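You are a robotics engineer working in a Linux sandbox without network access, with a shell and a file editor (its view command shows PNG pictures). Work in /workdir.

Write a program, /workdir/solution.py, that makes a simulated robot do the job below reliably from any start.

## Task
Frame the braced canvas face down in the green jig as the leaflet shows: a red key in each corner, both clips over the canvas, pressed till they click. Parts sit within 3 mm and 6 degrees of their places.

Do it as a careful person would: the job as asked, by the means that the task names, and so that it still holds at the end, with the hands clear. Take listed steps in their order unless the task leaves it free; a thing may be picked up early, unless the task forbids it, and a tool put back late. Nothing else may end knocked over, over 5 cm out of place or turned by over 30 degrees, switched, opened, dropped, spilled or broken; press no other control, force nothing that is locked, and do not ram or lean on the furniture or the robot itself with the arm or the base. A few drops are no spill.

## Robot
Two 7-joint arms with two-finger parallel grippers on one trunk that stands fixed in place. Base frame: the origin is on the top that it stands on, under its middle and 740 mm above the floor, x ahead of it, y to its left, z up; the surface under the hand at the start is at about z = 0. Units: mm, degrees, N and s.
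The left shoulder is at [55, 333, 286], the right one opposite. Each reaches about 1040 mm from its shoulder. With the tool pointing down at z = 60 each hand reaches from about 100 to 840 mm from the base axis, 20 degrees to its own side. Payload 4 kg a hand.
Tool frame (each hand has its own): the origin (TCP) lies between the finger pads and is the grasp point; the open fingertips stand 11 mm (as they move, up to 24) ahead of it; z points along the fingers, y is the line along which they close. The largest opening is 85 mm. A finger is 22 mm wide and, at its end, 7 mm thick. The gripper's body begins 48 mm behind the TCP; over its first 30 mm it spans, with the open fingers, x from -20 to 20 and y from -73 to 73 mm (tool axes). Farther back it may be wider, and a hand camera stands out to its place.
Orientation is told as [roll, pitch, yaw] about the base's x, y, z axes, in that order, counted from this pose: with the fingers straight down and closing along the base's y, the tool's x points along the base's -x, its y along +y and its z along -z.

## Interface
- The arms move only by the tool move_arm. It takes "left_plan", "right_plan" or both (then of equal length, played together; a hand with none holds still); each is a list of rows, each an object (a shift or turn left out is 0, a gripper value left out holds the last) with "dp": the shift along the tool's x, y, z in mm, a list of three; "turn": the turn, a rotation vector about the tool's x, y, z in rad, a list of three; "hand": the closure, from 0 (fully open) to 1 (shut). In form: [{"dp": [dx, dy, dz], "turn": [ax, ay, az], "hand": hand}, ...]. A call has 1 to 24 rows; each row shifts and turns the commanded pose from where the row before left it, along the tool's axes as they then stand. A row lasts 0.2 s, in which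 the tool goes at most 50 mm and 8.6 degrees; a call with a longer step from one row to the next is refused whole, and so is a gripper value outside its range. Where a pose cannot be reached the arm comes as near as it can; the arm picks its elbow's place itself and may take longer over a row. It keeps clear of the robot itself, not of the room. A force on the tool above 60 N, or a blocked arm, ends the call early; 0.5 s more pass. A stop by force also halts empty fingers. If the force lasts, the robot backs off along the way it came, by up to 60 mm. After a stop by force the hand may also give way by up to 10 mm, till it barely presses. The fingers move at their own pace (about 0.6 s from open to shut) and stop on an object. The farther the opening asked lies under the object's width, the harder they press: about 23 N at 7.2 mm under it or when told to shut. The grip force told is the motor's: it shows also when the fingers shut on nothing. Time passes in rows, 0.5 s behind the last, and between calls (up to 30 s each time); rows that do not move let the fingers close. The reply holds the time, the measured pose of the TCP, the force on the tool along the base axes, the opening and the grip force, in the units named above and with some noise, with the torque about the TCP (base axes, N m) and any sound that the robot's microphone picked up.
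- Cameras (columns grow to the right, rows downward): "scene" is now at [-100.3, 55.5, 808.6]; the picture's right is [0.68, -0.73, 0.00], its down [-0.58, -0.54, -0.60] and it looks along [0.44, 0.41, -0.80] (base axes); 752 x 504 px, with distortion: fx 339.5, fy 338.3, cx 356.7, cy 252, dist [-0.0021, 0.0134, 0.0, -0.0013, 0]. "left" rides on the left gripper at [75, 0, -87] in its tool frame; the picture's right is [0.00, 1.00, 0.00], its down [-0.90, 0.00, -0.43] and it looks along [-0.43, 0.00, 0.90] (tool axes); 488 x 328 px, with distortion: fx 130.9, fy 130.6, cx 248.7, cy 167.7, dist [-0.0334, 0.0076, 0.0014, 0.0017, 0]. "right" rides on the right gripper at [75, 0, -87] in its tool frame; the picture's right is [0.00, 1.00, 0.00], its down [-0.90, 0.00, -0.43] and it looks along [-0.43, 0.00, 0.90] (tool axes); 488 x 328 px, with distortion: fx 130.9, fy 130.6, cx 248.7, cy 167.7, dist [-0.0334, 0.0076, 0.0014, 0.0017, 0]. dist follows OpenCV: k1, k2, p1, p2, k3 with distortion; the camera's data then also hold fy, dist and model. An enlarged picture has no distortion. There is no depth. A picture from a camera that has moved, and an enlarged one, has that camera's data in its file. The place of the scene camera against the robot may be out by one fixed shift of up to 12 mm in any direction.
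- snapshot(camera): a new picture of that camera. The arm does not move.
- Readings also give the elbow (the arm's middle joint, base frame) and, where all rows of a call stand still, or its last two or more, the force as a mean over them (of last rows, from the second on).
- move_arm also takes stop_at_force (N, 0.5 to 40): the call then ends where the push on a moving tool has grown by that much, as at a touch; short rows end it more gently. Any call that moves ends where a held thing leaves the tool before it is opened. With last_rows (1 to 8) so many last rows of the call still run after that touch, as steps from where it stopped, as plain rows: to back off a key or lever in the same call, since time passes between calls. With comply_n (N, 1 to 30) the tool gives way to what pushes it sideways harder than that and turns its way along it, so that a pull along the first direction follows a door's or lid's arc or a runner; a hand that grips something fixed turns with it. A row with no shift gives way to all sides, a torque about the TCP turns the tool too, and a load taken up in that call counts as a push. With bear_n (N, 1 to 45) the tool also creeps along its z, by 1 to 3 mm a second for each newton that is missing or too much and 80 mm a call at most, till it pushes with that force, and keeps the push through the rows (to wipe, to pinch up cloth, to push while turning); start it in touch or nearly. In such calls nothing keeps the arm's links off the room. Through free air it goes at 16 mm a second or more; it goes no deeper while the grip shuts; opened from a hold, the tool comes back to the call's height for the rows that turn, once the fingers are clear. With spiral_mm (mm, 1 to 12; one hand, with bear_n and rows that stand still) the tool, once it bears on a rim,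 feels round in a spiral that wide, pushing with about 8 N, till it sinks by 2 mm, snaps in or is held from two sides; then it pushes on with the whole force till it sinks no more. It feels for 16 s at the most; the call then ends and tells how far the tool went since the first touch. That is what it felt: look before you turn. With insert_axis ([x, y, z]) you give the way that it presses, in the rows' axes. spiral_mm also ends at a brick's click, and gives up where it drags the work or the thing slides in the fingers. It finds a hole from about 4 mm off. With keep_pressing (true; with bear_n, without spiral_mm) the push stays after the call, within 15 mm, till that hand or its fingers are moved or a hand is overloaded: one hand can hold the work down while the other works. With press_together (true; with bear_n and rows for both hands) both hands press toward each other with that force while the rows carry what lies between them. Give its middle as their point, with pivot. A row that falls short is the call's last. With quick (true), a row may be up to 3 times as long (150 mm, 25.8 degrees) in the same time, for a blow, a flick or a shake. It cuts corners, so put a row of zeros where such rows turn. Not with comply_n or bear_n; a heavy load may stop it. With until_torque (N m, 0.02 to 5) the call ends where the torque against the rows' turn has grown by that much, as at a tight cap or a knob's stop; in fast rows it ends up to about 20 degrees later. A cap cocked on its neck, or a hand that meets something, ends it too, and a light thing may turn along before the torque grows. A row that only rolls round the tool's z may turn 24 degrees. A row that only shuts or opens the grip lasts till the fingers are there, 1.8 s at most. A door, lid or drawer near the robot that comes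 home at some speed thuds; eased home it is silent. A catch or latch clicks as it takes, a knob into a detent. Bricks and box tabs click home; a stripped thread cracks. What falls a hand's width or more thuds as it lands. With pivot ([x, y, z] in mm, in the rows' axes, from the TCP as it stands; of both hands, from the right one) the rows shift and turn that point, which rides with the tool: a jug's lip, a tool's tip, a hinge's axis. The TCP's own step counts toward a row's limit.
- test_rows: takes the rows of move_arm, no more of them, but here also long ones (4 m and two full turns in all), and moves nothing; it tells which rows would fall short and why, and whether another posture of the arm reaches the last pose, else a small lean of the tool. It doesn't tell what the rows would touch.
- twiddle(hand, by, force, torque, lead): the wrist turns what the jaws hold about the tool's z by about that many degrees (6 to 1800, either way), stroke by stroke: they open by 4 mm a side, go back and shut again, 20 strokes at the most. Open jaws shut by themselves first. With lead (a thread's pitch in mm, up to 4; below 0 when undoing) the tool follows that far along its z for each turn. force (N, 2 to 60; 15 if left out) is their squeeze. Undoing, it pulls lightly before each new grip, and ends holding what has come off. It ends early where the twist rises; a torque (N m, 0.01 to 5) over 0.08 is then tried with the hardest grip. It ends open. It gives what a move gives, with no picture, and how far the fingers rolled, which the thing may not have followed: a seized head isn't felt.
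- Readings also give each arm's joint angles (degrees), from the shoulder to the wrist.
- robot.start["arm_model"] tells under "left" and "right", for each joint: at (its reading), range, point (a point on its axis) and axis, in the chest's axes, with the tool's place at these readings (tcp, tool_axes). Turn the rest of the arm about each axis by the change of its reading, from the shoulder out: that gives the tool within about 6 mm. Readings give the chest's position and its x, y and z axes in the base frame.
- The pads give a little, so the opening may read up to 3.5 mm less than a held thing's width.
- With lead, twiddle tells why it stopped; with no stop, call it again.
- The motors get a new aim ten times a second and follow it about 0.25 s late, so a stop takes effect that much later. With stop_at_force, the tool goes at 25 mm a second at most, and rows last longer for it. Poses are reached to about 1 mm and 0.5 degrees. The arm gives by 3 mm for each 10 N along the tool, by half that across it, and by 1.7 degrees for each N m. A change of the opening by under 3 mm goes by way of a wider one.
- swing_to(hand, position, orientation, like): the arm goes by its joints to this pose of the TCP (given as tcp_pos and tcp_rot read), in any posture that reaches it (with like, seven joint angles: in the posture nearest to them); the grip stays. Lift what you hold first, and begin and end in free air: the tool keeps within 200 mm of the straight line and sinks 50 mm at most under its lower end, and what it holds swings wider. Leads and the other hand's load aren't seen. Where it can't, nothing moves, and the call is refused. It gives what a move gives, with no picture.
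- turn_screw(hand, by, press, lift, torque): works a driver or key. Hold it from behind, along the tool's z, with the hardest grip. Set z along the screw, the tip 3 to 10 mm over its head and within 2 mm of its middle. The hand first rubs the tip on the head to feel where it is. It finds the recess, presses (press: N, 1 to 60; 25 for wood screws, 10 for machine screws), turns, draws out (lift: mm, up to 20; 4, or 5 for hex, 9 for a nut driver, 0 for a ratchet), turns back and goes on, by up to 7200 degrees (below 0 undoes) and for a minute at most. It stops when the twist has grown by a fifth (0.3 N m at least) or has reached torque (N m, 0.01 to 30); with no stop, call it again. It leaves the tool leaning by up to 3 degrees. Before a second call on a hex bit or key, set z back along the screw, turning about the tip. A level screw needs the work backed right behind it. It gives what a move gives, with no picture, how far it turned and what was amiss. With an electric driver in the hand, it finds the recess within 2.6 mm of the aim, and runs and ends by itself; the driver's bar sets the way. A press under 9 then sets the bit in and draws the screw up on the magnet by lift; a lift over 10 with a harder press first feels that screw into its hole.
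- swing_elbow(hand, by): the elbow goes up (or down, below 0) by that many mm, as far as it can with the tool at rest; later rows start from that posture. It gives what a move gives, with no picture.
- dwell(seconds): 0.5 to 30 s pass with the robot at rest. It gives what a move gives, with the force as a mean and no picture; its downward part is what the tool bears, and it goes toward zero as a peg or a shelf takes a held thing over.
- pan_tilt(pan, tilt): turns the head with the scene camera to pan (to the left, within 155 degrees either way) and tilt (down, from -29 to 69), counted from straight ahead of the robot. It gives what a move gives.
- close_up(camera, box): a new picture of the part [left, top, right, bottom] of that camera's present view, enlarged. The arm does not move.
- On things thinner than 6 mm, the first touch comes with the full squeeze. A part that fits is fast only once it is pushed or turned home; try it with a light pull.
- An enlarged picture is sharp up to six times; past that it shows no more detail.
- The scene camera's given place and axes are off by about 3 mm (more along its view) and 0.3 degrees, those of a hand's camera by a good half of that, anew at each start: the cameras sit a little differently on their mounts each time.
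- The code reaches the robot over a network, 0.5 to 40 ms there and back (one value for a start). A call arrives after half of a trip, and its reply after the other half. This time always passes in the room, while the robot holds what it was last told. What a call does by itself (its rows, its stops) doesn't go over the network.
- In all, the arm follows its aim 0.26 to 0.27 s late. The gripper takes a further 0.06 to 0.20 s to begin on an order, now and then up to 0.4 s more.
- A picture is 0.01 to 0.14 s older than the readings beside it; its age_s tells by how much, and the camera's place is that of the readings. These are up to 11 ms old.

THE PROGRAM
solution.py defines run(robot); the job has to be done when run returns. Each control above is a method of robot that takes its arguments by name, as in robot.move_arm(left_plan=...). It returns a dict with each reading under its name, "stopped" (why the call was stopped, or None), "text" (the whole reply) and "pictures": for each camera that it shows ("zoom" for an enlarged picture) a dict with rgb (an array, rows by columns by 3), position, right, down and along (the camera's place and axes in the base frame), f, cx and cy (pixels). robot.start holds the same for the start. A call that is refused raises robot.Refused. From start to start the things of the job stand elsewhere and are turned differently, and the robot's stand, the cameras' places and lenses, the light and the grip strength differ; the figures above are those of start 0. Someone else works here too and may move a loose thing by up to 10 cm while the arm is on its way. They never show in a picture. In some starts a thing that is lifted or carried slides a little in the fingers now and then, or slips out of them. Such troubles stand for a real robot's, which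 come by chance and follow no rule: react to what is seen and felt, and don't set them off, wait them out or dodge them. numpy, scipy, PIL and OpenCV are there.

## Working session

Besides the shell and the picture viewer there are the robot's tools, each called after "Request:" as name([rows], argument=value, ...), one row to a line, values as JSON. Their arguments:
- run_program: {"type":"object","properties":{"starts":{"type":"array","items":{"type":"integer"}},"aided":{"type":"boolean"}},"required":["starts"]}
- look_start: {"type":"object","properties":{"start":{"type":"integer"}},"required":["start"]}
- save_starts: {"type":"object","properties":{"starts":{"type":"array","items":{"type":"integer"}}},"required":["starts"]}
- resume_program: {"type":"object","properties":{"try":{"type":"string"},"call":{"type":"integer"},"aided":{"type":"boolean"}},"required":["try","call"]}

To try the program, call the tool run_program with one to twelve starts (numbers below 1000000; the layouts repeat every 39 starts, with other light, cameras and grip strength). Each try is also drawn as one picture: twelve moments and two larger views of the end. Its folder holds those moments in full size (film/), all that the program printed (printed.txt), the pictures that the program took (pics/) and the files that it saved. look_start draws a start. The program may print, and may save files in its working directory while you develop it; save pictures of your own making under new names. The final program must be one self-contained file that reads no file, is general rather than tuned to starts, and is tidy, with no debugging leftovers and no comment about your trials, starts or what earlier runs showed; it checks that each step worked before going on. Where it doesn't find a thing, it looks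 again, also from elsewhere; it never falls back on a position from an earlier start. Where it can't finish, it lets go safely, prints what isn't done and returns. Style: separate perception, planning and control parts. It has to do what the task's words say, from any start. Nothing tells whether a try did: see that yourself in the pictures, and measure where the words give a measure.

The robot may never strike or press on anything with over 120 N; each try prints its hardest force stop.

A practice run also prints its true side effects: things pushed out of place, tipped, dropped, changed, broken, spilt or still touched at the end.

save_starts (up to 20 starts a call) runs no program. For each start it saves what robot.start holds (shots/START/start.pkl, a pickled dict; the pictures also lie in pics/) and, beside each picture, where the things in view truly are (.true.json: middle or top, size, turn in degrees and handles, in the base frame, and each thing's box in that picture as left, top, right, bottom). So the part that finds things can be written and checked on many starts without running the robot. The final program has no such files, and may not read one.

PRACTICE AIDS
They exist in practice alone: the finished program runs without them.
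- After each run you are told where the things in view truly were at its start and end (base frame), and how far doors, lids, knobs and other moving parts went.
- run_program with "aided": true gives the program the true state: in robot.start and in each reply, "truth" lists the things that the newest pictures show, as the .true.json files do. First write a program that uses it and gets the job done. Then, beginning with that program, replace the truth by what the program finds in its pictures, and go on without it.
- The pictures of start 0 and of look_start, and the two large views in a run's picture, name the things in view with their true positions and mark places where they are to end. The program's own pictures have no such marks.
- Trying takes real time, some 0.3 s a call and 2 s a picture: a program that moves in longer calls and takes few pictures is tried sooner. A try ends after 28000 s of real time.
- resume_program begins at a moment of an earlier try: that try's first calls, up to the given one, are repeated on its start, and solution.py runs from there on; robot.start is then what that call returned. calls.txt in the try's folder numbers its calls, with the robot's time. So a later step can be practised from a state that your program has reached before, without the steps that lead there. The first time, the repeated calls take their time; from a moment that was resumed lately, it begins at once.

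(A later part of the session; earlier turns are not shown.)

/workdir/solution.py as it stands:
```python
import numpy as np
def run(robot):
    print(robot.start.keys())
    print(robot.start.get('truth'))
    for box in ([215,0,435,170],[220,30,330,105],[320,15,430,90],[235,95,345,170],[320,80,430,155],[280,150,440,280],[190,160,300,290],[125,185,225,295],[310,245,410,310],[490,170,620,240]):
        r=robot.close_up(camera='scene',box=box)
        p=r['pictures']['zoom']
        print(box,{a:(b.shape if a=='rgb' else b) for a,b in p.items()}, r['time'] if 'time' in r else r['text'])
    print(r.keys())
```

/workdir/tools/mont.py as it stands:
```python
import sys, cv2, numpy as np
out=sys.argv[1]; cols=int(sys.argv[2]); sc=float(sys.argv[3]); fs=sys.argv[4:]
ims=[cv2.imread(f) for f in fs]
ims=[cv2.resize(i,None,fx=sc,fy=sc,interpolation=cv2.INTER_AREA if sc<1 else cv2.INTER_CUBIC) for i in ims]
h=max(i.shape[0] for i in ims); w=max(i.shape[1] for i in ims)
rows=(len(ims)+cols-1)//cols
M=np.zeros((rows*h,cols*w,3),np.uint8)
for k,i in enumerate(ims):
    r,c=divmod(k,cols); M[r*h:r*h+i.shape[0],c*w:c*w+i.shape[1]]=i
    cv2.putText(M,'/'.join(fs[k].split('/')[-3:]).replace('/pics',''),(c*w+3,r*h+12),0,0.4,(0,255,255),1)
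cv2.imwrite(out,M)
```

View /workdir/view/a.png

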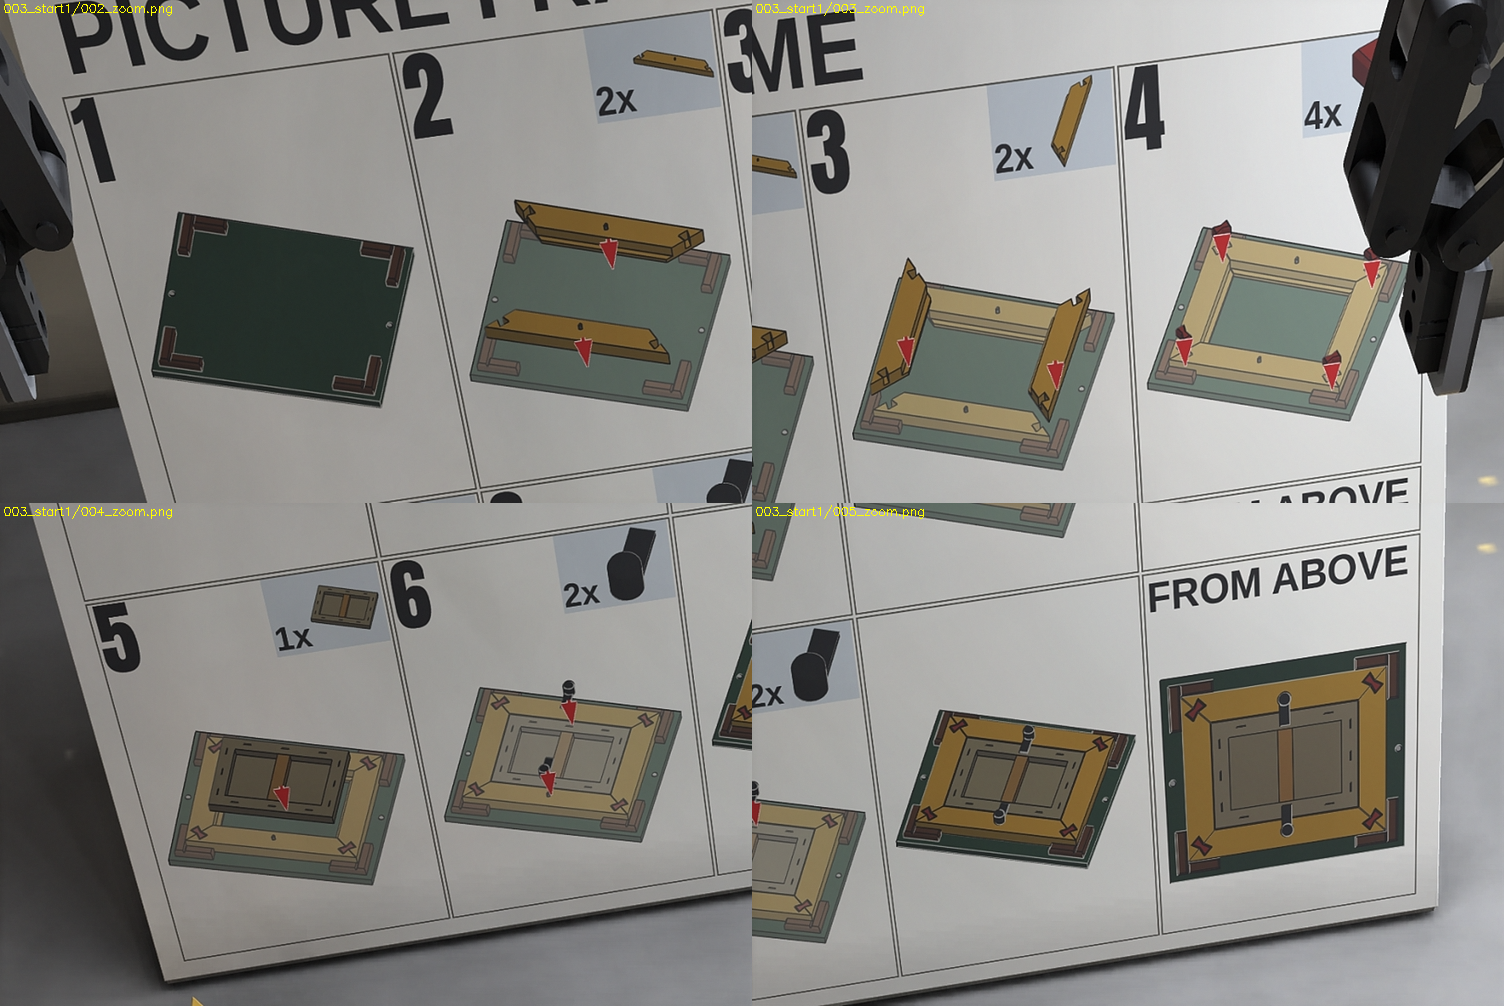

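View /workdir/view/b.png

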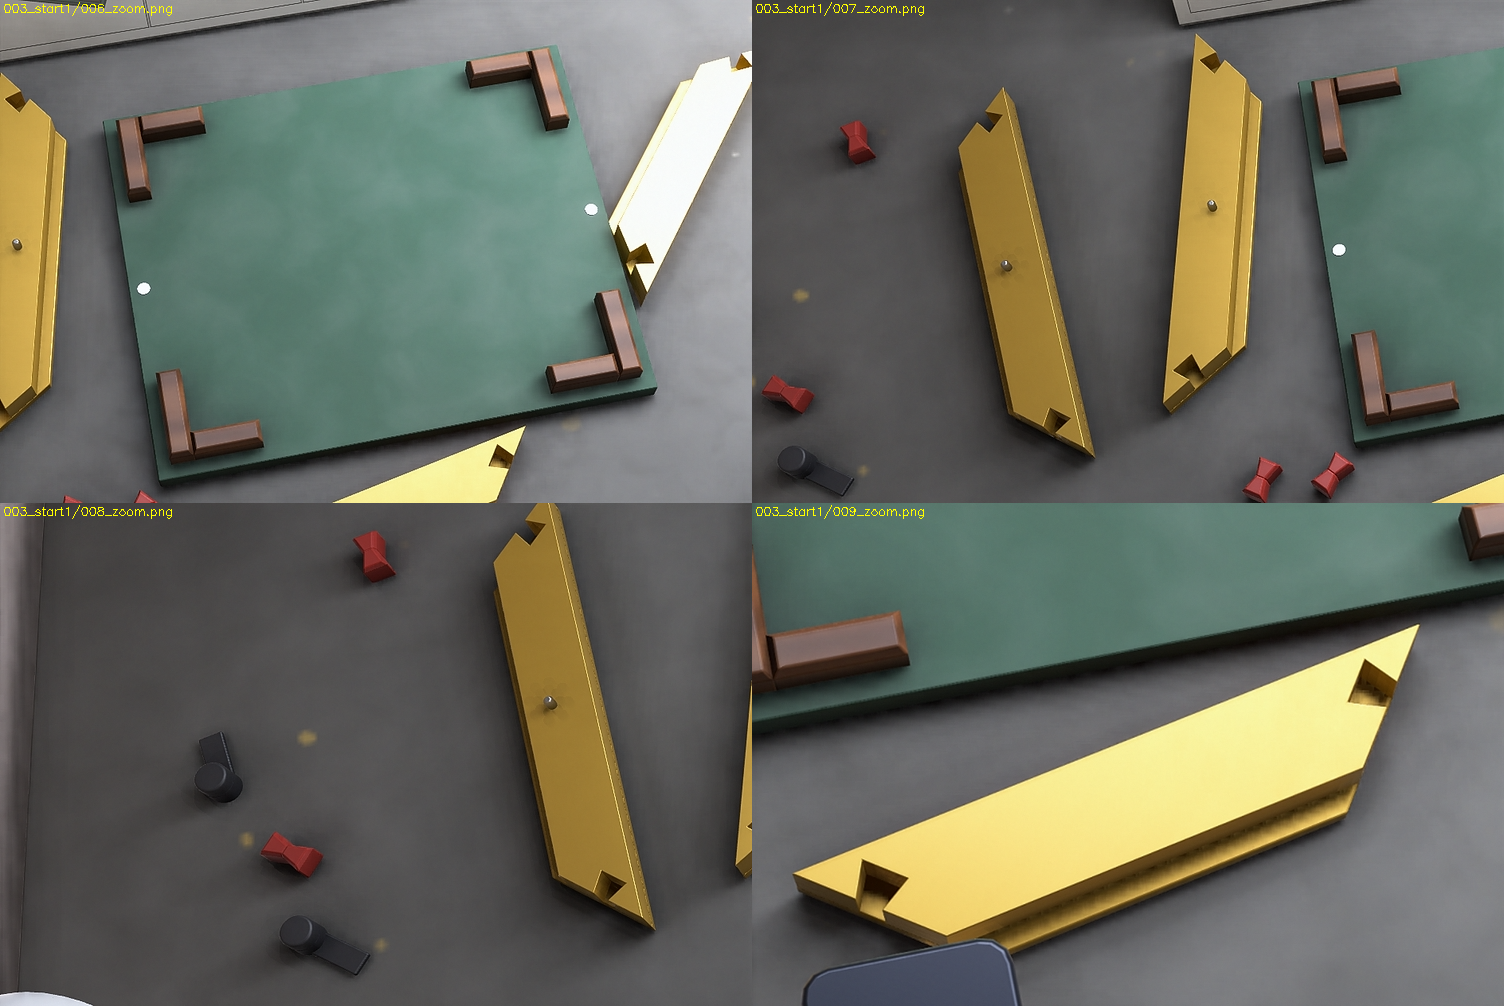

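```bash
cd /workdir; python3 tools/mont.py view/a.png 3 0.8 shots/{2,3,4,5,6,7,8,9,10}/pics/000_scene.png;  python3 tools/mont.py view/b.png 3 0.8 shots/{11,12,13,14,15,16,17,18,19}/pics/000_scene.png
python3 - <<'EOF'
import pickle, json, glob
for s in range(20):
    d=pickle.load(open(f'shots/{s}/start.pkl','rb'))
    seen={}
    for f in glob.glob(f'shots/{s}/pics/*.true.json'):
        for t in json.load(open(f))['things']:
            seen[(t['name'],tuple(t['centre']))]=t
    print(s,'L',d['left_tcp_pos'],d['left_tcp_rot'],'R',d['right_tcp_pos'],d['right_tcp_rot'],d['head pan, tilt'],d['pictures']['scene']['position'],d['pictures']['scene']['f'],d['pictures']['left']['f'], d['chest position'])
    print('   ',' | '.join(f"{k[0].split()[0][:5]}{k[0].split()[-1][:4]} {int(k[1][0])},{int(k[1][1])},{int(k[1][2])} {int(t['yaw'])}" for k,t in sorted(seen.items()) if 'post' not in k[0]))
EOF
```

```text
0 L [208.2, 781.5, 273.3] [0.0, 0.0, 0.0] R [376.1, 1.5, 321.6] [0.1, 0.0, 0.0] [42.9, 52.9] [-100.3   55.5  808.6] 339.5 130.9 [-0.2, -0.1, 285.8]
    bracecanv 307,-17,8 165 | buttekey 323,882,8 -179 | buttekey 454,591,8 -89 | buttekey 481,654,8 114 | buttekey 522,615,8 102 | canvaclip 128,690,8 46 | canvaclip 339,763,8 146 | longmoul 237,597,15 -11 | longmoul 503,825,15 -118 | shortmoul 171,206,11 172 | shortmoul 312,133,11 178 | squarrim 230,-163,9 -90
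1 L [432.2, 156.6, 316.4] [0.0, 0.0, 0.0] R [375.6, -265.3, 342.7] [0.0, 0.0, 0.0] [-10.9, 68.8] [-100.8  -11.4  788.8] 369.3 130.9 [-0.0, -0.2, 285.7]
    bracecanv 202,-521,8 -8 | buttekey 158,63,8 -47 | buttekey 162,102,8 146 | buttekey 268,366,8 55 | buttekey 429,323,8 14 | canvaclip 218,351,8 144 | canvaclip 325,404,8 -76 | longmoul 316,232,15 7 | longmoul 332,108,15 170 | pictuleaf 574,-92,133 -90 | shortmoul 122,-72,11 101 | shortmoul 319,-301,11 -39
2 L [68.1, 805.2, 298.4] [0.0, 0.0, 0.0] R [374.4, 33.4, 293.7] [0.0, 0.0, 0.0] [30.3, 58.6] [-95.7  37.6 800.7] 312.7 130.9 [-0.1, -0.1, 285.7]
    bracecanv 259,-100,8 -9 | buttekey 132,517,8 -126 | buttekey 320,793,8 57 | buttekey 379,606,8 24 | buttekey 511,729,8 -85 | canvaclip 277,654,8 62 | canvaclip 482,575,8 -170 | longmoul 106,612,15 166 | longmoul 311,500,15 2 | pictuleaf 563,298,133 -93 | shortmoul 154,140,11 143 | shortmoul 275,16,11 180 | squarrim 230,-263,9 -90
3 L [476.4, 261.7, 302.8] [0.1, 0.0, 0.0] R [490.6, -234.0, 258.5] [0.0, -0.1, -0.1] [8.7, 68.8] [-100.4    9.2  788.8] 370.4 130.9 [-0.1, -0.1, 285.8]
    bracecanv 326,-420,8 9 | buttekey 135,87,8 164 | buttekey 266,489,8 46 | buttekey 297,408,8 65 | canvaclip 135,341,8 -154 | canvaclip 377,434,8 20 | longmoul 300,283,15 0 | longmoul 302,198,15 -14 | pictuleaf 605,-46,133 -88 | shortmoul 321,-249,11 -174 | shortmoul 380,-176,11 -178
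4 L [385.5, 491.3, 307.5] [0.0, 0.0, 0.0] R [369.9, 69.3, 316.5] [0.0, 0.0, 0.0] [12.9, 62.5] [-92.5  15.5 795.9] 311.5 130.9 [0.1, 0.1, 285.7]
    bracecanv 125,-140,8 -39 | buttekey 221,430,8 171 | buttekey 474,726,8 -143 | buttekey 565,477,8 -41 | buttekey 619,456,8 -164 | canvaclip 190,336,8 -42 | canvaclip 722,395,8 -96 | longmoul 335,579,15 -123 | longmoul 520,351,15 -65 | pictuleaf 558,30,133 -131 | shortmoul 138,131,11 -48 | shortmoul 155,3,11 140
5 L [65.3, 802.3, 294.7] [0.0, 0.0, 0.0] R [373.6, 43.7, 301.3] [0.1, 0.0, -0.1] [26.6, 62.7] [-98.3  30.9 795.6] 371.0 130.9 [-0.1, 0.1, 285.9]
    bracecanv 325,-121,8 6 | buttekey 94,604,8 168 | buttekey 140,733,8 58 | buttekey 292,707,8 10 | buttekey 310,808,8 -139 | canvaclip 76,440,8 -31 | canvaclip 191,749,8 159 | longmoul 306,620,15 -160 | longmoul 365,487,15 0 | pictuleaf 560,218,133 -87 | shortmoul 203,19,11 -174 | shortmoul 257,107,11 -1 | squarrim 230,-263,9 -90
6 L [64.7, 801.1, 294.7] [0.0, 0.0, 0.0] R [376.1, 12.3, 286.1] [0.0, 0.0, -0.1] [31.1, 58.2] [-95.8  38.8 801.2] 319.7 130.9 [-0.0, -0.1, 285.8]
    bracecanv 265,-63,8 -12 | buttekey 48,792,8 -62 | buttekey 62,703,8 158 | buttekey 295,760,8 -10 | buttekey 345,795,8 -134 | canvaclip 10,630,8 -141 | canvaclip 291,829,8 26 | longmoul 198,559,15 176 | longmoul 276,677,15 -16 | pictuleaf 542,344,133 -99 | shortmoul 177,162,11 180 | shortmoul 275,77,11 170 | squarrim 180,-213,9 -90
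7 L [376.2, 1.4, 262.0] [0.0, 0.0, 0.0] R [431.1, -398.6, 248.8] [0.0, 0.0, 0.0] [-18.9, 68.5] [-102.6  -19.6  789.1] 355.7 130.9 [-0.0, 0.1, 285.7]
    bracecanv 238,-517,8 4 | buttekey 89,167,8 -104 | buttekey 195,268,8 89 | buttekey 275,329,8 109 | buttekey 353,280,8 -146 | canvaclip 12,179,8 -30 | canvaclip 438,269,8 27 | longmoul 266,95,15 1 | longmoul 308,192,15 -2 | pictuleaf 587,-25,133 -86 | shortmoul 235,-294,11 -177 | shortmoul 362,-390,11 -7 | squarrim 230,-663,9 -90
8 L [541.4, 44.5, 346.5] [0.0, 0.0, 0.0] R [368.9, -275.0, 340.5] [0.0, -0.1, -0.1] [-1.4, 68.3] [-99.1  -1.5 789.3] 309.9 130.9 [0.0, 0.1, 285.9]
    bracecanv 218,-523,8 -1 | buttekey 129,281,8 30 | buttekey 319,55,8 176 | buttekey 433,236,8 127 | buttekey 442,339,8 159 | canvaclip 224,352,8 0 | canvaclip 286,361,8 6 | longmoul 240,209,15 0 | longmoul 300,105,15 0 | pictuleaf 572,-49,133 -94 | shortmoul 277,-293,11 -173 | shortmoul 372,-386,11 180
9 L [542.6, 32.4, 292.7] [0.0, 0.0, 0.0] R [518.1, -494.8, 294.6] [0.0, -0.1, 0.0] [-5.6, 68.1] [-99.1  -6.  789.5] 334.5 130.9 [0.1, 0.1, 285.8]
    bracecanv 293,-506,8 173 | buttekey 94,181,8 6 | buttekey 404,71,8 176 | buttekey 415,309,8 83 | buttekey 455,253,8 57 | canvaclip -9,137,8 88 | canvaclip 241,268,8 -54 | longmoul 194,81,15 7 | longmoul 282,167,15 -1 | pictuleaf 565,-26,133 -89 | shortmoul 266,-382,11 -180 | shortmoul 306,-280,11 -4 | squarrim 230,-663,9 -90
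10 L [413.5, 201.2, 280.6] [0.0, 0.0, -0.1] R [452.5, -82.4, 302.6] [0.0, 0.0, -0.1] [1.8, 66.2] [-96.    2.  791.6] 401.7 130.9 [0.1, -0.1, 285.7]
    bracecanv 254,-408,8 -176 | buttekey 177,184,8 -161 | buttekey 289,159,8 -154 | buttekey 345,355,8 171 | buttekey 495,332,8 -64 | canvaclip 226,349,8 170 | canvaclip 281,365,8 15 | longmoul 302,275,15 1 | longmoul 340,528,15 -167 | pictuleaf 585,46,133 -101 | shortmoul 178,-218,11 177 | shortmoul 245,-293,11 -176
11 L [540.4, 61.1, 282.0] [-0.1, -0.1, 0.0] R [465.8, -450.0, 261.5] [0.0, 0.0, 0.0] [5.9, 68.1] [-99.    6.2 789.5] 297.4 130.9 [0.0, -0.0, 285.8]
    bracecanv 324,-510,8 173 | buttekey 96,128,8 114 | buttekey 214,377,8 -57 | buttekey 352,329,8 131 | buttekey 440,-10,8 -115 | canvaclip 161,343,8 135 | canvaclip 259,434,8 -72 | longmoul 301,105,15 173 | longmoul 324,231,15 -12 | pictuleaf 579,5,133 -95 | shortmoul 265,-345,11 -180 | shortmoul 267,-277,11 179 | squarrim 230,-663,9 -90
12 L [64.8, 801.0, 259.8] [0.0, 0.0, 0.0] R [375.1, 31.5, 309.5] [0.0, 0.0, 0.0] [36.9, 61.1] [-103.    42.8  797.6] 388.9 130.9 [0.0, -0.0, 285.7]
    bracecanv 217,-110,8 88 | buttekey 55,648,8 94 | buttekey 115,759,8 -19 | buttekey 165,741,8 165 | buttekey 440,679,8 -139 | canvaclip 342,799,8 136 | canvaclip 432,728,8 87 | longmoul 224,491,15 -4 | longmoul 297,597,15 -5 | shortmoul 275,16,11 180 | shortmoul 288,86,11 -178 | squarrim 230,-263,9 -90
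13 L [427.0, 170.8, 323.6] [0.0, 0.0, -0.1] R [500.3, -212.2, 244.9] [0.0, -0.1, -0.1] [2.3, 68.8] [-99.8   2.5 788.8] 334.2 130.9 [0.0, 0.1, 285.6]
    bracecanv 287,-409,8 -166 | buttekey 153,95,8 -7 | buttekey 202,357,8 160 | buttekey 276,372,8 146 | buttekey 319,474,8 -76 | canvaclip 91,251,8 119 | canvaclip 377,382,8 29 | longmoul 303,305,15 1 | longmoul 338,181,15 -4 | pictuleaf 609,71,133 -87 | shortmoul 245,-286,11 -178 | shortmoul 365,-204,11 -170
14 L [168.7, 662.5, 339.9] [0.0, 0.0, 0.0] R [376.2, -0.2, 260.3] [0.0, 0.0, 0.0] [25.9, 58.6] [-92.9  32.6 800.7] 334.2 130.9 [0.1, -0.0, 285.7]
    bracecanv 305,-14,8 6 | buttekey 95,605,8 -47 | buttekey 431,757,8 -140 | buttekey 452,441,8 -163 | buttekey 520,791,8 -93 | canvaclip 39,463,8 -147 | canvaclip 364,876,8 -160 | longmoul 324,595,15 7 | longmoul 324,684,15 -4 | shortmoul 221,110,11 176 | shortmoul 372,178,11 -179 | squarrim 230,-163,9 -90
15 L [62.1, 676.1, 352.3] [0.0, 0.0, 0.0] R [374.0, 40.7, 257.4] [0.0, 0.0, 0.0] [29.7, 62.8] [-100.2   34.1  795.5] 291.9 130.9 [0.0, 0.0, 285.8]
    bracecanv 203,-98,8 10 | buttekey 67,700,8 87 | buttekey 147,613,8 49 | buttekey 307,818,8 61 | buttekey 466,681,8 39 | canvaclip 66,627,8 130 | canvaclip 289,734,8 -12 | longmoul 195,518,15 -4 | longmoul 300,583,15 0 | pictuleaf 536,219,133 -97 | shortmoul 100,110,11 -9 | shortmoul 177,20,11 3 | squarrim 230,-263,9 -90
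16 L [65.5, 802.5, 293.5] [0.0, 0.0, 0.0] R [375.6, 15.3, 335.7] [0.0, 0.0, 0.0] [44.1, 63.8] [-111.5   47.   794.3] 408.4 130.9 [-0.0, -0.0, 286.0]
    bracecanv 217,-9,8 6 | buttekey 65,455,8 59 | buttekey 82,736,8 155 | buttekey 155,676,8 -132 | buttekey 160,614,8 101 | canvaclip 130,884,8 129 | canvaclip 521,706,8 -61 | longmoul 314,601,15 -6 | longmoul 348,711,15 17 | shortmoul 314,219,11 -10 | shortmoul 385,125,11 -177 | squarrim 230,-163,9 -90
17 L [431.5, 159.2, 270.0] [0.0, 0.0, 0.0] R [459.3, -290.4, 285.4] [0.0, 0.0, -0.1] [1.8, 65.2] [-94.5   2.  792.7] 359.6 130.9 [-0.2, 0.0, 285.7]
    bracecanv 321,-453,8 6 | buttekey 34,136,8 81 | buttekey 79,35,8 13 | buttekey 406,419,8 4 | buttekey 574,194,8 -20 | canvaclip 184,437,8 -112 | canvaclip 253,378,8 68 | longmoul 262,155,15 -8 | longmoul 274,230,15 0 | pictuleaf 576,-111,133 -97 | shortmoul 115,-182,11 -42 | shortmoul 291,-328,11 -175
18 L [493.8, 567.7, 248.9] [0.0, 0.0, 0.0] R [375.7, 18.0, 343.9] [0.0, 0.0, 0.0] [16.6, 63.8] [-95.3  19.3 794.3] 347.9 130.9 [-0.0, 0.1, 285.8]
    bracecanv 103,-139,8 -46 | buttekey 381,509,8 142 | buttekey 566,578,8 177 | buttekey 645,403,8 -47 | buttekey 670,589,8 -171 | canvaclip 227,398,8 91 | canvaclip 437,637,8 -157 | longmoul 508,356,15 -44 | longmoul 558,411,15 -43 | pictuleaf 561,60,133 -138 | shortmoul 138,-20,11 138 | shortmoul 187,111,11 136
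19 L [453.8, 75.0, 348.3] [0.0, 0.0, 0.0] R [521.8, -394.5, 254.5] [0.0, -0.1, 0.0] [-6.6, 66.0] [-96.   -7.4 791.8] 314.3 130.9 [0.1, 0.0, 285.7]
    bracecanv 307,-507,8 170 | buttekey 68,179,8 -111 | buttekey 176,267,8 -178 | buttekey 193,400,8 157 | buttekey 280,60,8 -148 | canvaclip 117,-14,8 62 | canvaclip 461,306,8 -33 | longmoul 244,186,15 -3 | longmoul 295,111,15 1 | pictuleaf 609,-30,133 -88 | shortmoul 326,-381,11 180 | shortmoul 385,-312,11 179
```

View /workdir/view/a.png

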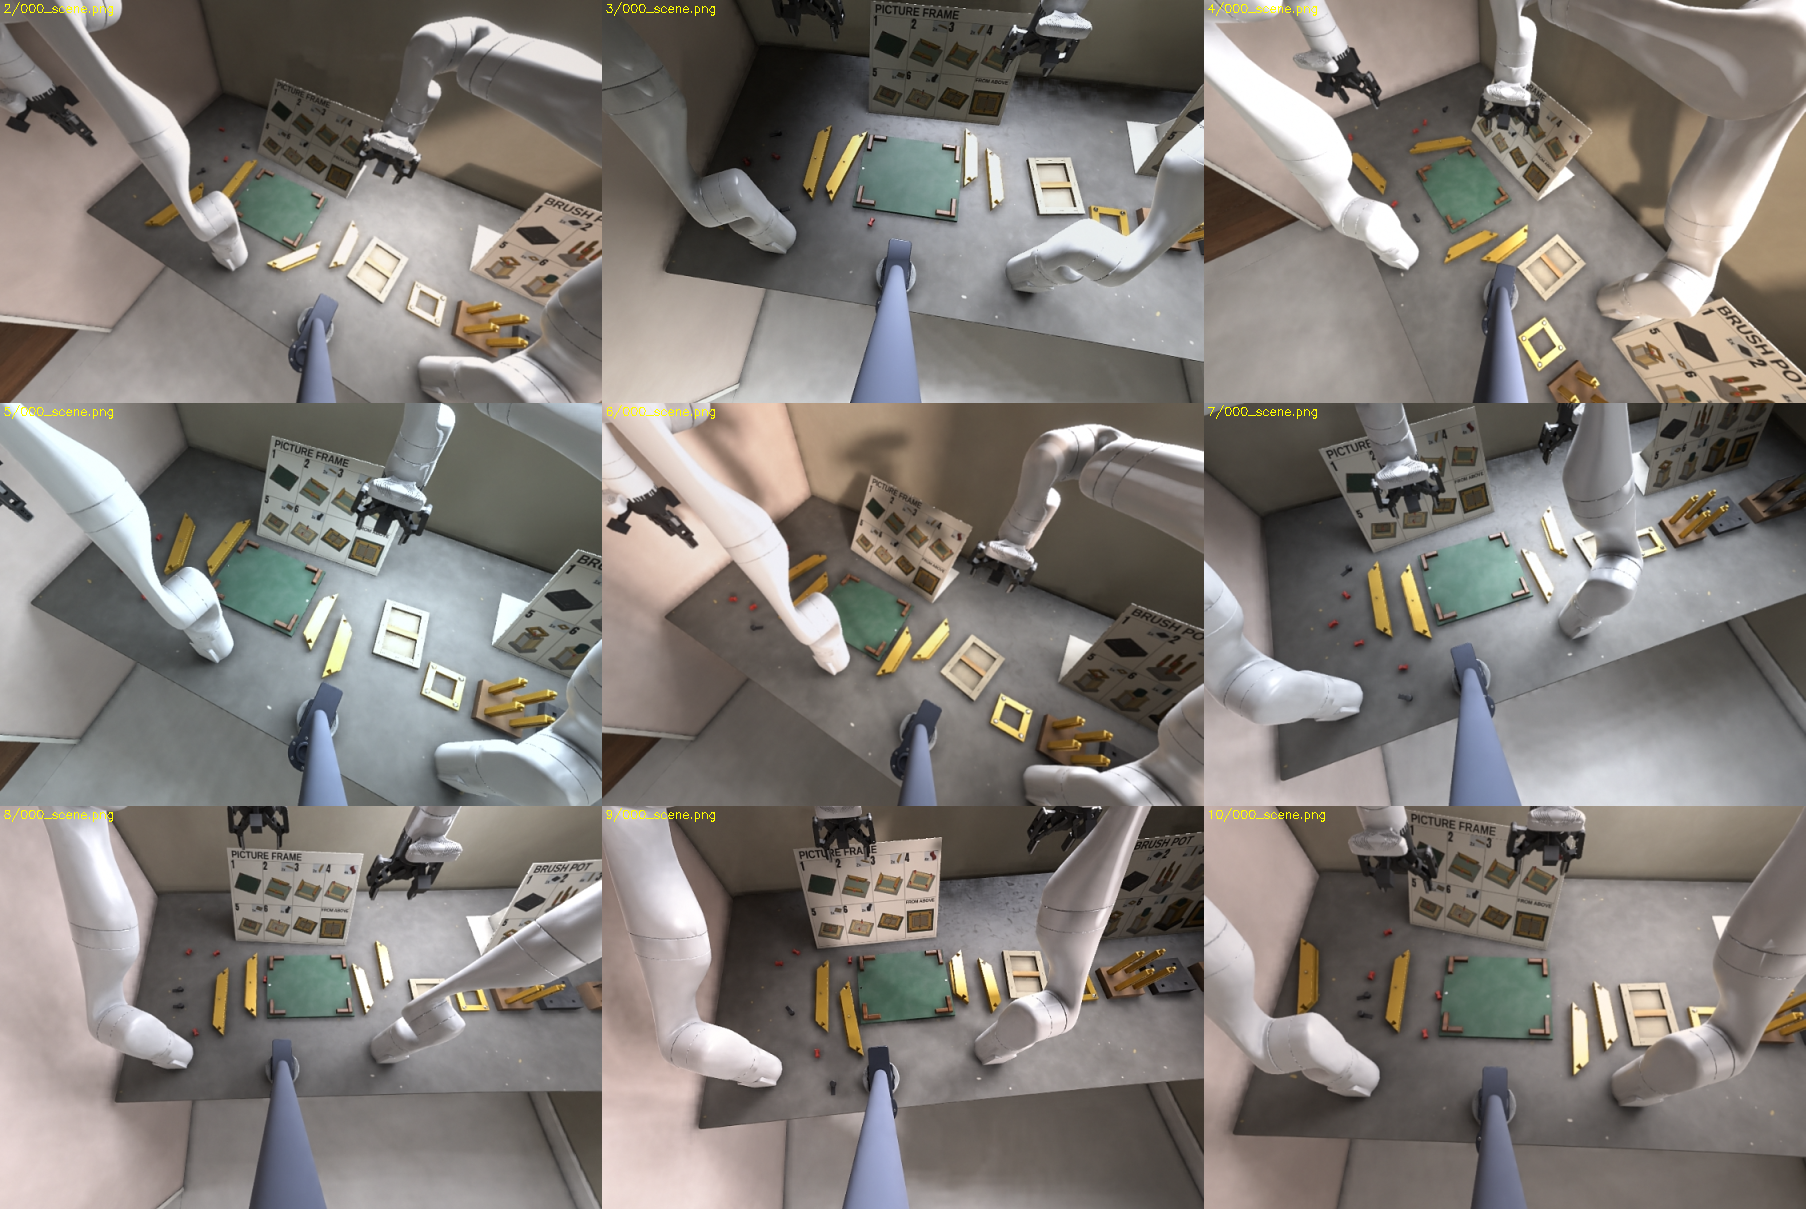

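View /workdir/view/b.png

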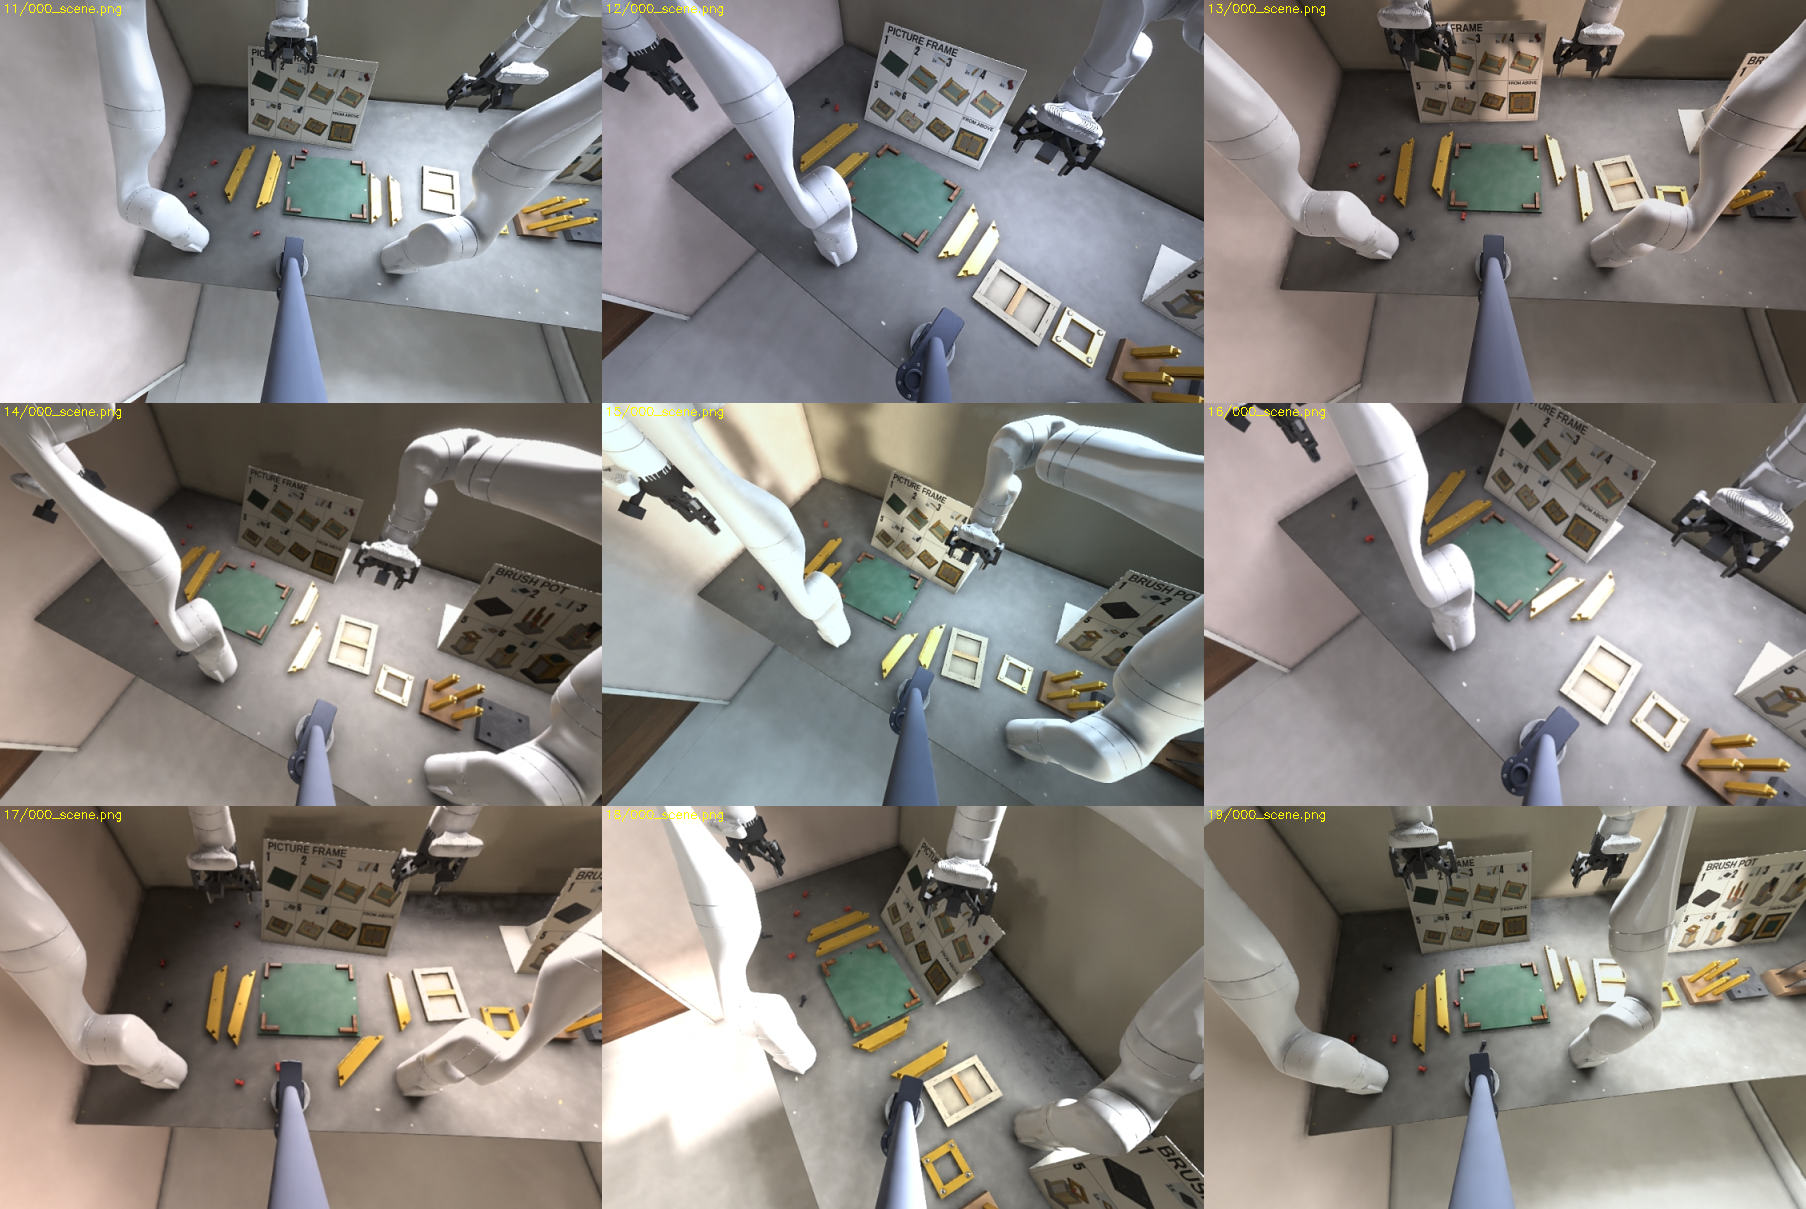

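```bash
cd /workdir; cat > tools/base.py <<'EOF'
import time
import numpy as np
from scipy.spatial.transform import Rotation as Rot
R0=np.diag([-1.,1,-1])
def rpy2R(r): return Rot.from_euler('xyz',r,degrees=True).as_matrix()@R0
def R2rpy(R): return Rot.from_matrix(R@R0.T).as_euler('xyz',degrees=True)
class Arm:
    def __init__(s,robot,side):
        s.robot,s.side=robot,side; s.last=robot.start
    @property
    def p(s): return np.array(s.last[s.side+'_tcp_pos'],float)
    @property
    def R(s): return rpy2R(s.last[s.side+'_tcp_rot'])
    def rows(s,p,R,step=45,ang=8,hand=None):
        p0,Ra=s.p,s.R
        rv=Rot.from_matrix(Ra.T@R).as_rotvec()
        n=int(max(1,np.ceil(np.linalg.norm(p-p0)/step),np.ceil(np.degrees(np.linalg.norm(rv))/ang)))
        out=[]
        for i in range(n):
            Ri=Ra@Rot.from_rotvec(rv*i/n).as_matrix()
            r={'dp':(Ri.T@(p-p0)/n).tolist(),'turn':(rv/n).tolist()}
            if hand is not None: r['hand']=hand
            out.append(r)
        return out
    def call(s,rows,**k):
        t=time.time()
        s.last=s.robot.move_arm(**{s.side+'_plan':rows},**k)
        s.dt=time.time()-t
        return s.last
    def go(s,p,rpy,hand=None,step=45,**k):
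        rows=s.rows(np.array(p,float),rpy2R(rpy),step=step,hand=hand)
        while rows:
            s.call(rows[:24],**k); rows=rows[24:]
        l=s.last; d=s.side
        print('go',np.round(p,1),np.round(rpy,1),'->',l[d+'_tcp_pos'],l[d+'_tcp_rot'],'F',l[d+'_contact_force'],'w',l[d+'_grip_width'],'q',l[d+'_joint angles'],'t',l['time'],'real %.1f'%s.dt,l['stopped'],list(l['pictures']))
        return l
def project(pic,P):
    d=np.array(P,float)-pic['position']
    z=d@pic['along']; x=d@pic['right']/z; y=d@pic['down']/z
    if 'dist' in pic:
        k1,k2,p1,p2,k3=pic['dist']; r2=x*x+y*y; f=1+k1*r2+k2*r2**2+k3*r2**3
        x,y=x*f+2*p1*x*y+p2*(r2+2*x*x), y*f+p1*(r2+2*y*y)+2*p2*x*y
    return np.array([pic['cx']+pic['f']*x,pic['cy']+pic.get('fy',pic['f'])*y])
def campic(arm):
    R=arm.R
    return dict(position=arm.p+R@[75,0,-87],right=R@[0,1,0],down=R@[-.9024,0,-.431],along=R@[-.431,0,.9024],f=130.9,cx=248.7,cy=167.7)
def zoom(arm,P,mag=6):
    u,v=project(campic(arm),P); w,h=244/mag,164/mag
    t=time.time()
    r=arm.robot.close_up(camera=arm.side,box=[u-w,v-h,u+w,v+h])
    print('zoom',np.round(P,1),mag,'real %.1f'%(time.time()-t),r['text'][:80].replace('\n',' / '))
    return r['pictures']['zoom']
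EOF
cat tools/base.py > solution.py; cat >> solution.py <<'EOF'
def run(robot):
    L=Arm(robot,'left'); Rr=Arm(robot,'right')
    L.go([400,300,150],[0,0,0]); print(L.last['text'])
    L.go([400,300,150],[0,0,0])
    L.go([470,323,50],[0,0,0]); zoom(L,[429,323,8])
    L.go([520,323,50],[0,0,0]); zoom(L,[429,323,8])
    L.go([429,323,40],[0,0,0]); zoom(L,[429,323,8])
    L.go([429,323,40],[0,0,-76]); zoom(L,[429,323,8])
    L.go([429,280,40],[0,0,-76]); zoom(L,[429,323,8])
    L.go([400,300,80],[0,0,0])
    L.go([390,404,50],[0,0,0]); zoom(L,[325,404,8])
    L.go([325,404,40],[0,0,0]); zoom(L,[325,404,8])
    L.go([390,232,70],[0,0,0]); zoom(L,[316,232,22]); zoom(L,[415,240,22]); zoom(L,[316,232,22],2)
    L.go([490,240,60],[0,0,0]); zoom(L,[415,240,22])
    print(robot.test_rows(left_plan=[{'dp':[0,0,-50]},{'dp':[0,0,0],'turn':[0,0,-2.5]},{'dp':[400,0,0]}]))
    print(robot.snapshot(camera='left').keys())
    print(robot.dwell(seconds=0.5)['text'])
    print(robot.pan_tilt(pan=0,tilt=60)['text'])
EOF
```

```text
(no output)
```

Request:
run_program(starts=[1])

```text
start 1: the program ran to its end; ended at 20 s after 27 calls; force stops 0; side effects: none; picture: runs/004_start1/film.png
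truly, at the start (base frame, mm): long frame moulding middle [332.0, 108.0, 15.0], turned 170.0 degrees; butterfly key middle [429.0, 323.0, 8.0], turned 14.0 degrees; short frame moulding middle [122.0, -72.0, 11.0], turned 101.0 degrees; butterfly key middle [162.0, 102.0, 8.0], turned 146.0 degrees; long frame moulding middle [316.0, 232.0, 15.0], turned 7.0 degrees; butterfly key middle [268.0, 366.0, 8.0], turned 55.0 degrees; short frame moulding middle [319.0, -301.0, 11.0], turned -39.0 degrees; butterfly key middle [158.0, 63.0, 8.0], turned -47.0 degrees; braced canvas middle [202.0, -521.0, 8.0], turned -8.0 degrees; canvas clip middle [218.0, 351.0, 8.0], turned 144.0 degrees; canvas clip middle [325.0, 404.0, 8.0], turned -76.0 degrees; picture frame leaflet middle [574.0, -92.0, 133.0], turned -90.0 degrees
truly, at the end (base frame, mm): long frame moulding middle [332.0, 108.0, 15.0], turned 170.0 degrees; butterfly key middle [429.0, 323.0, 8.0], turned 14.0 degrees; short frame moulding middle [122.0, -72.0, 11.0], turned 101.0 degrees; butterfly key middle [162.0, 102.0, 8.0], turned 146.0 degrees; long frame moulding middle [316.0, 232.0, 15.0], turned 7.0 degrees; butterfly key middle [268.0, 366.0, 8.0], turned 55.0 degrees; short frame moulding middle [319.0, -301.0, 11.0], turned -39.0 degrees; butterfly key middle [158.0, 63.0, 8.0], turned -47.0 degrees; braced canvas middle [202.0, -521.0, 8.0], turned -8.0 degrees; canvas clip middle [218.0, 351.0, 8.0], turned 144.0 degrees; canvas clip middle [325.0, 404.0, 8.0], turned -76.0 degrees; picture frame leaflet middle [574.0, -92.0, 133.0], turned -90.0 degrees
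its own
go [490 240  60] [0 0 0] -> [489.2, 238.5, 60.6] [0.0, -0.1, 0.0] F [-0.5, -0.1, -0.4] w 85.2 q [-10.5, 42.2, -34.0, 105.9, 33.9, 42.3, 137.6] t 17.3 real 0.8 None []
zoom [415 240  22] 6 real 1.0 5.79 times; it has an f, cx and cy of its own
{'stopped': None, 'text': 'left hand would fall short: row 3 (row 3: joint 4 at its end (1 is at the shoulder); short by 98.0 mm and 0.0 degrees; no clear posture reaches the last pose from here; it does with the tool turned by [-18.0, -24.0, 0.0] degrees about the base axes)', 'left hand would fall short': 'row 3 (row 3: joint 4 at its end (1 is at the shoulder); short by 98.0 mm and 0.0 degrees; no clear posture reaches the last pose from here; it does with the tool turned by [-18.0, -24.0, 0.0] degrees about the base axes)', 'pictures': {}}
dict_keys(['stopped', 'text', 'taken', 'pictures'])
time: 18.4
left_tcp_pos: [489.3, 238.7, 60.6]
left_tcp_rot: [0.0, -0.1, 0.0]
left_contact_force: [0.1, 0.5, -0.5]
left_mean force: [-0.16, 0.09, -0.05]
left_wrist_torque: [-0.06, -0.07, 0.03]
left_grip_width: 85.2
left_grasp_force: 0.1
left_joint angles: [-10.5, 42.2, -34.0, 105.9, 33.9, 42.3, 137.6]
left_elbow: [333.3, 389.3, 600.6]
right_tcp_pos: [375.6, -265.3, 342.6]
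right_tcp_rot: [0.0, 0.0, 0.0]
right_contact_force: [-0.1, -0.3, 0.2]
right_mean force: [-0.21, -0.04, 0.01]
right_wrist_torque: [0.04, 0.01, 0.03]
right_grip_width: 85.3
right_grasp_force: 0.1
right_joint angles: [120.2, -30.8, 73.7, 99.8, 29.5, 89.7, 130.8]
right_elbow: [172.8, -509.8, 650.1]
chest position: [-0.0, -0.2, 285.7]
chest axes: [[1.0, 0.0, 0.0], [0.0, 1.0, 0.0], [0.0, 0.0, 1.0]]
head pan, tilt: [-10.9, 68.8]
hardest press of base, trunk or arm so far: 52 N
stops so far: 4
time: 19.5
left_tcp_pos: [489.3, 238.7, 60.6]
left_tcp_rot: [0.0, -0.1, 0.0]
left_contact_force: [1.3, 0.1, 0.1]
left_wrist_torque: [0.02, 0.02, 0.02]
left_grip_width: 85.2
left_grasp_force: 0.1
left_joint angles: [-10.5, 42.2, -34.0, 105.9, 33.9, 42.3, 137.6]
left_elbow: [333.3, 389.3, 600.6]
right_tcp_pos: [375.6, -265.3, 342.6]
right_tcp_rot: [0.0, 0.0, 0.0]
right_contact_force: [0.0, 0.1, -0.8]
right_wrist_torque: [0.0, -0.03, 0.01]
right_grip_width: 85.3
right_grasp_force: 0.1
right_joint angles: [120.2, -30.8, 73.7, 99.8, 29.5, 89.7, 130.8]
right_elbow: [172.8, -509.8, 650.1]
chest position: [-0.0, -0.2, 285.7]
chest axes: [[1.0, 0.0, 0.0], [0.0, 1.0, 0.0], [0.0, 0.0, 1.0]]
head pan, tilt: [0.1, 60.0]
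hardest press of base, trunk or arm so far: 52 N
stops so far: 4
```

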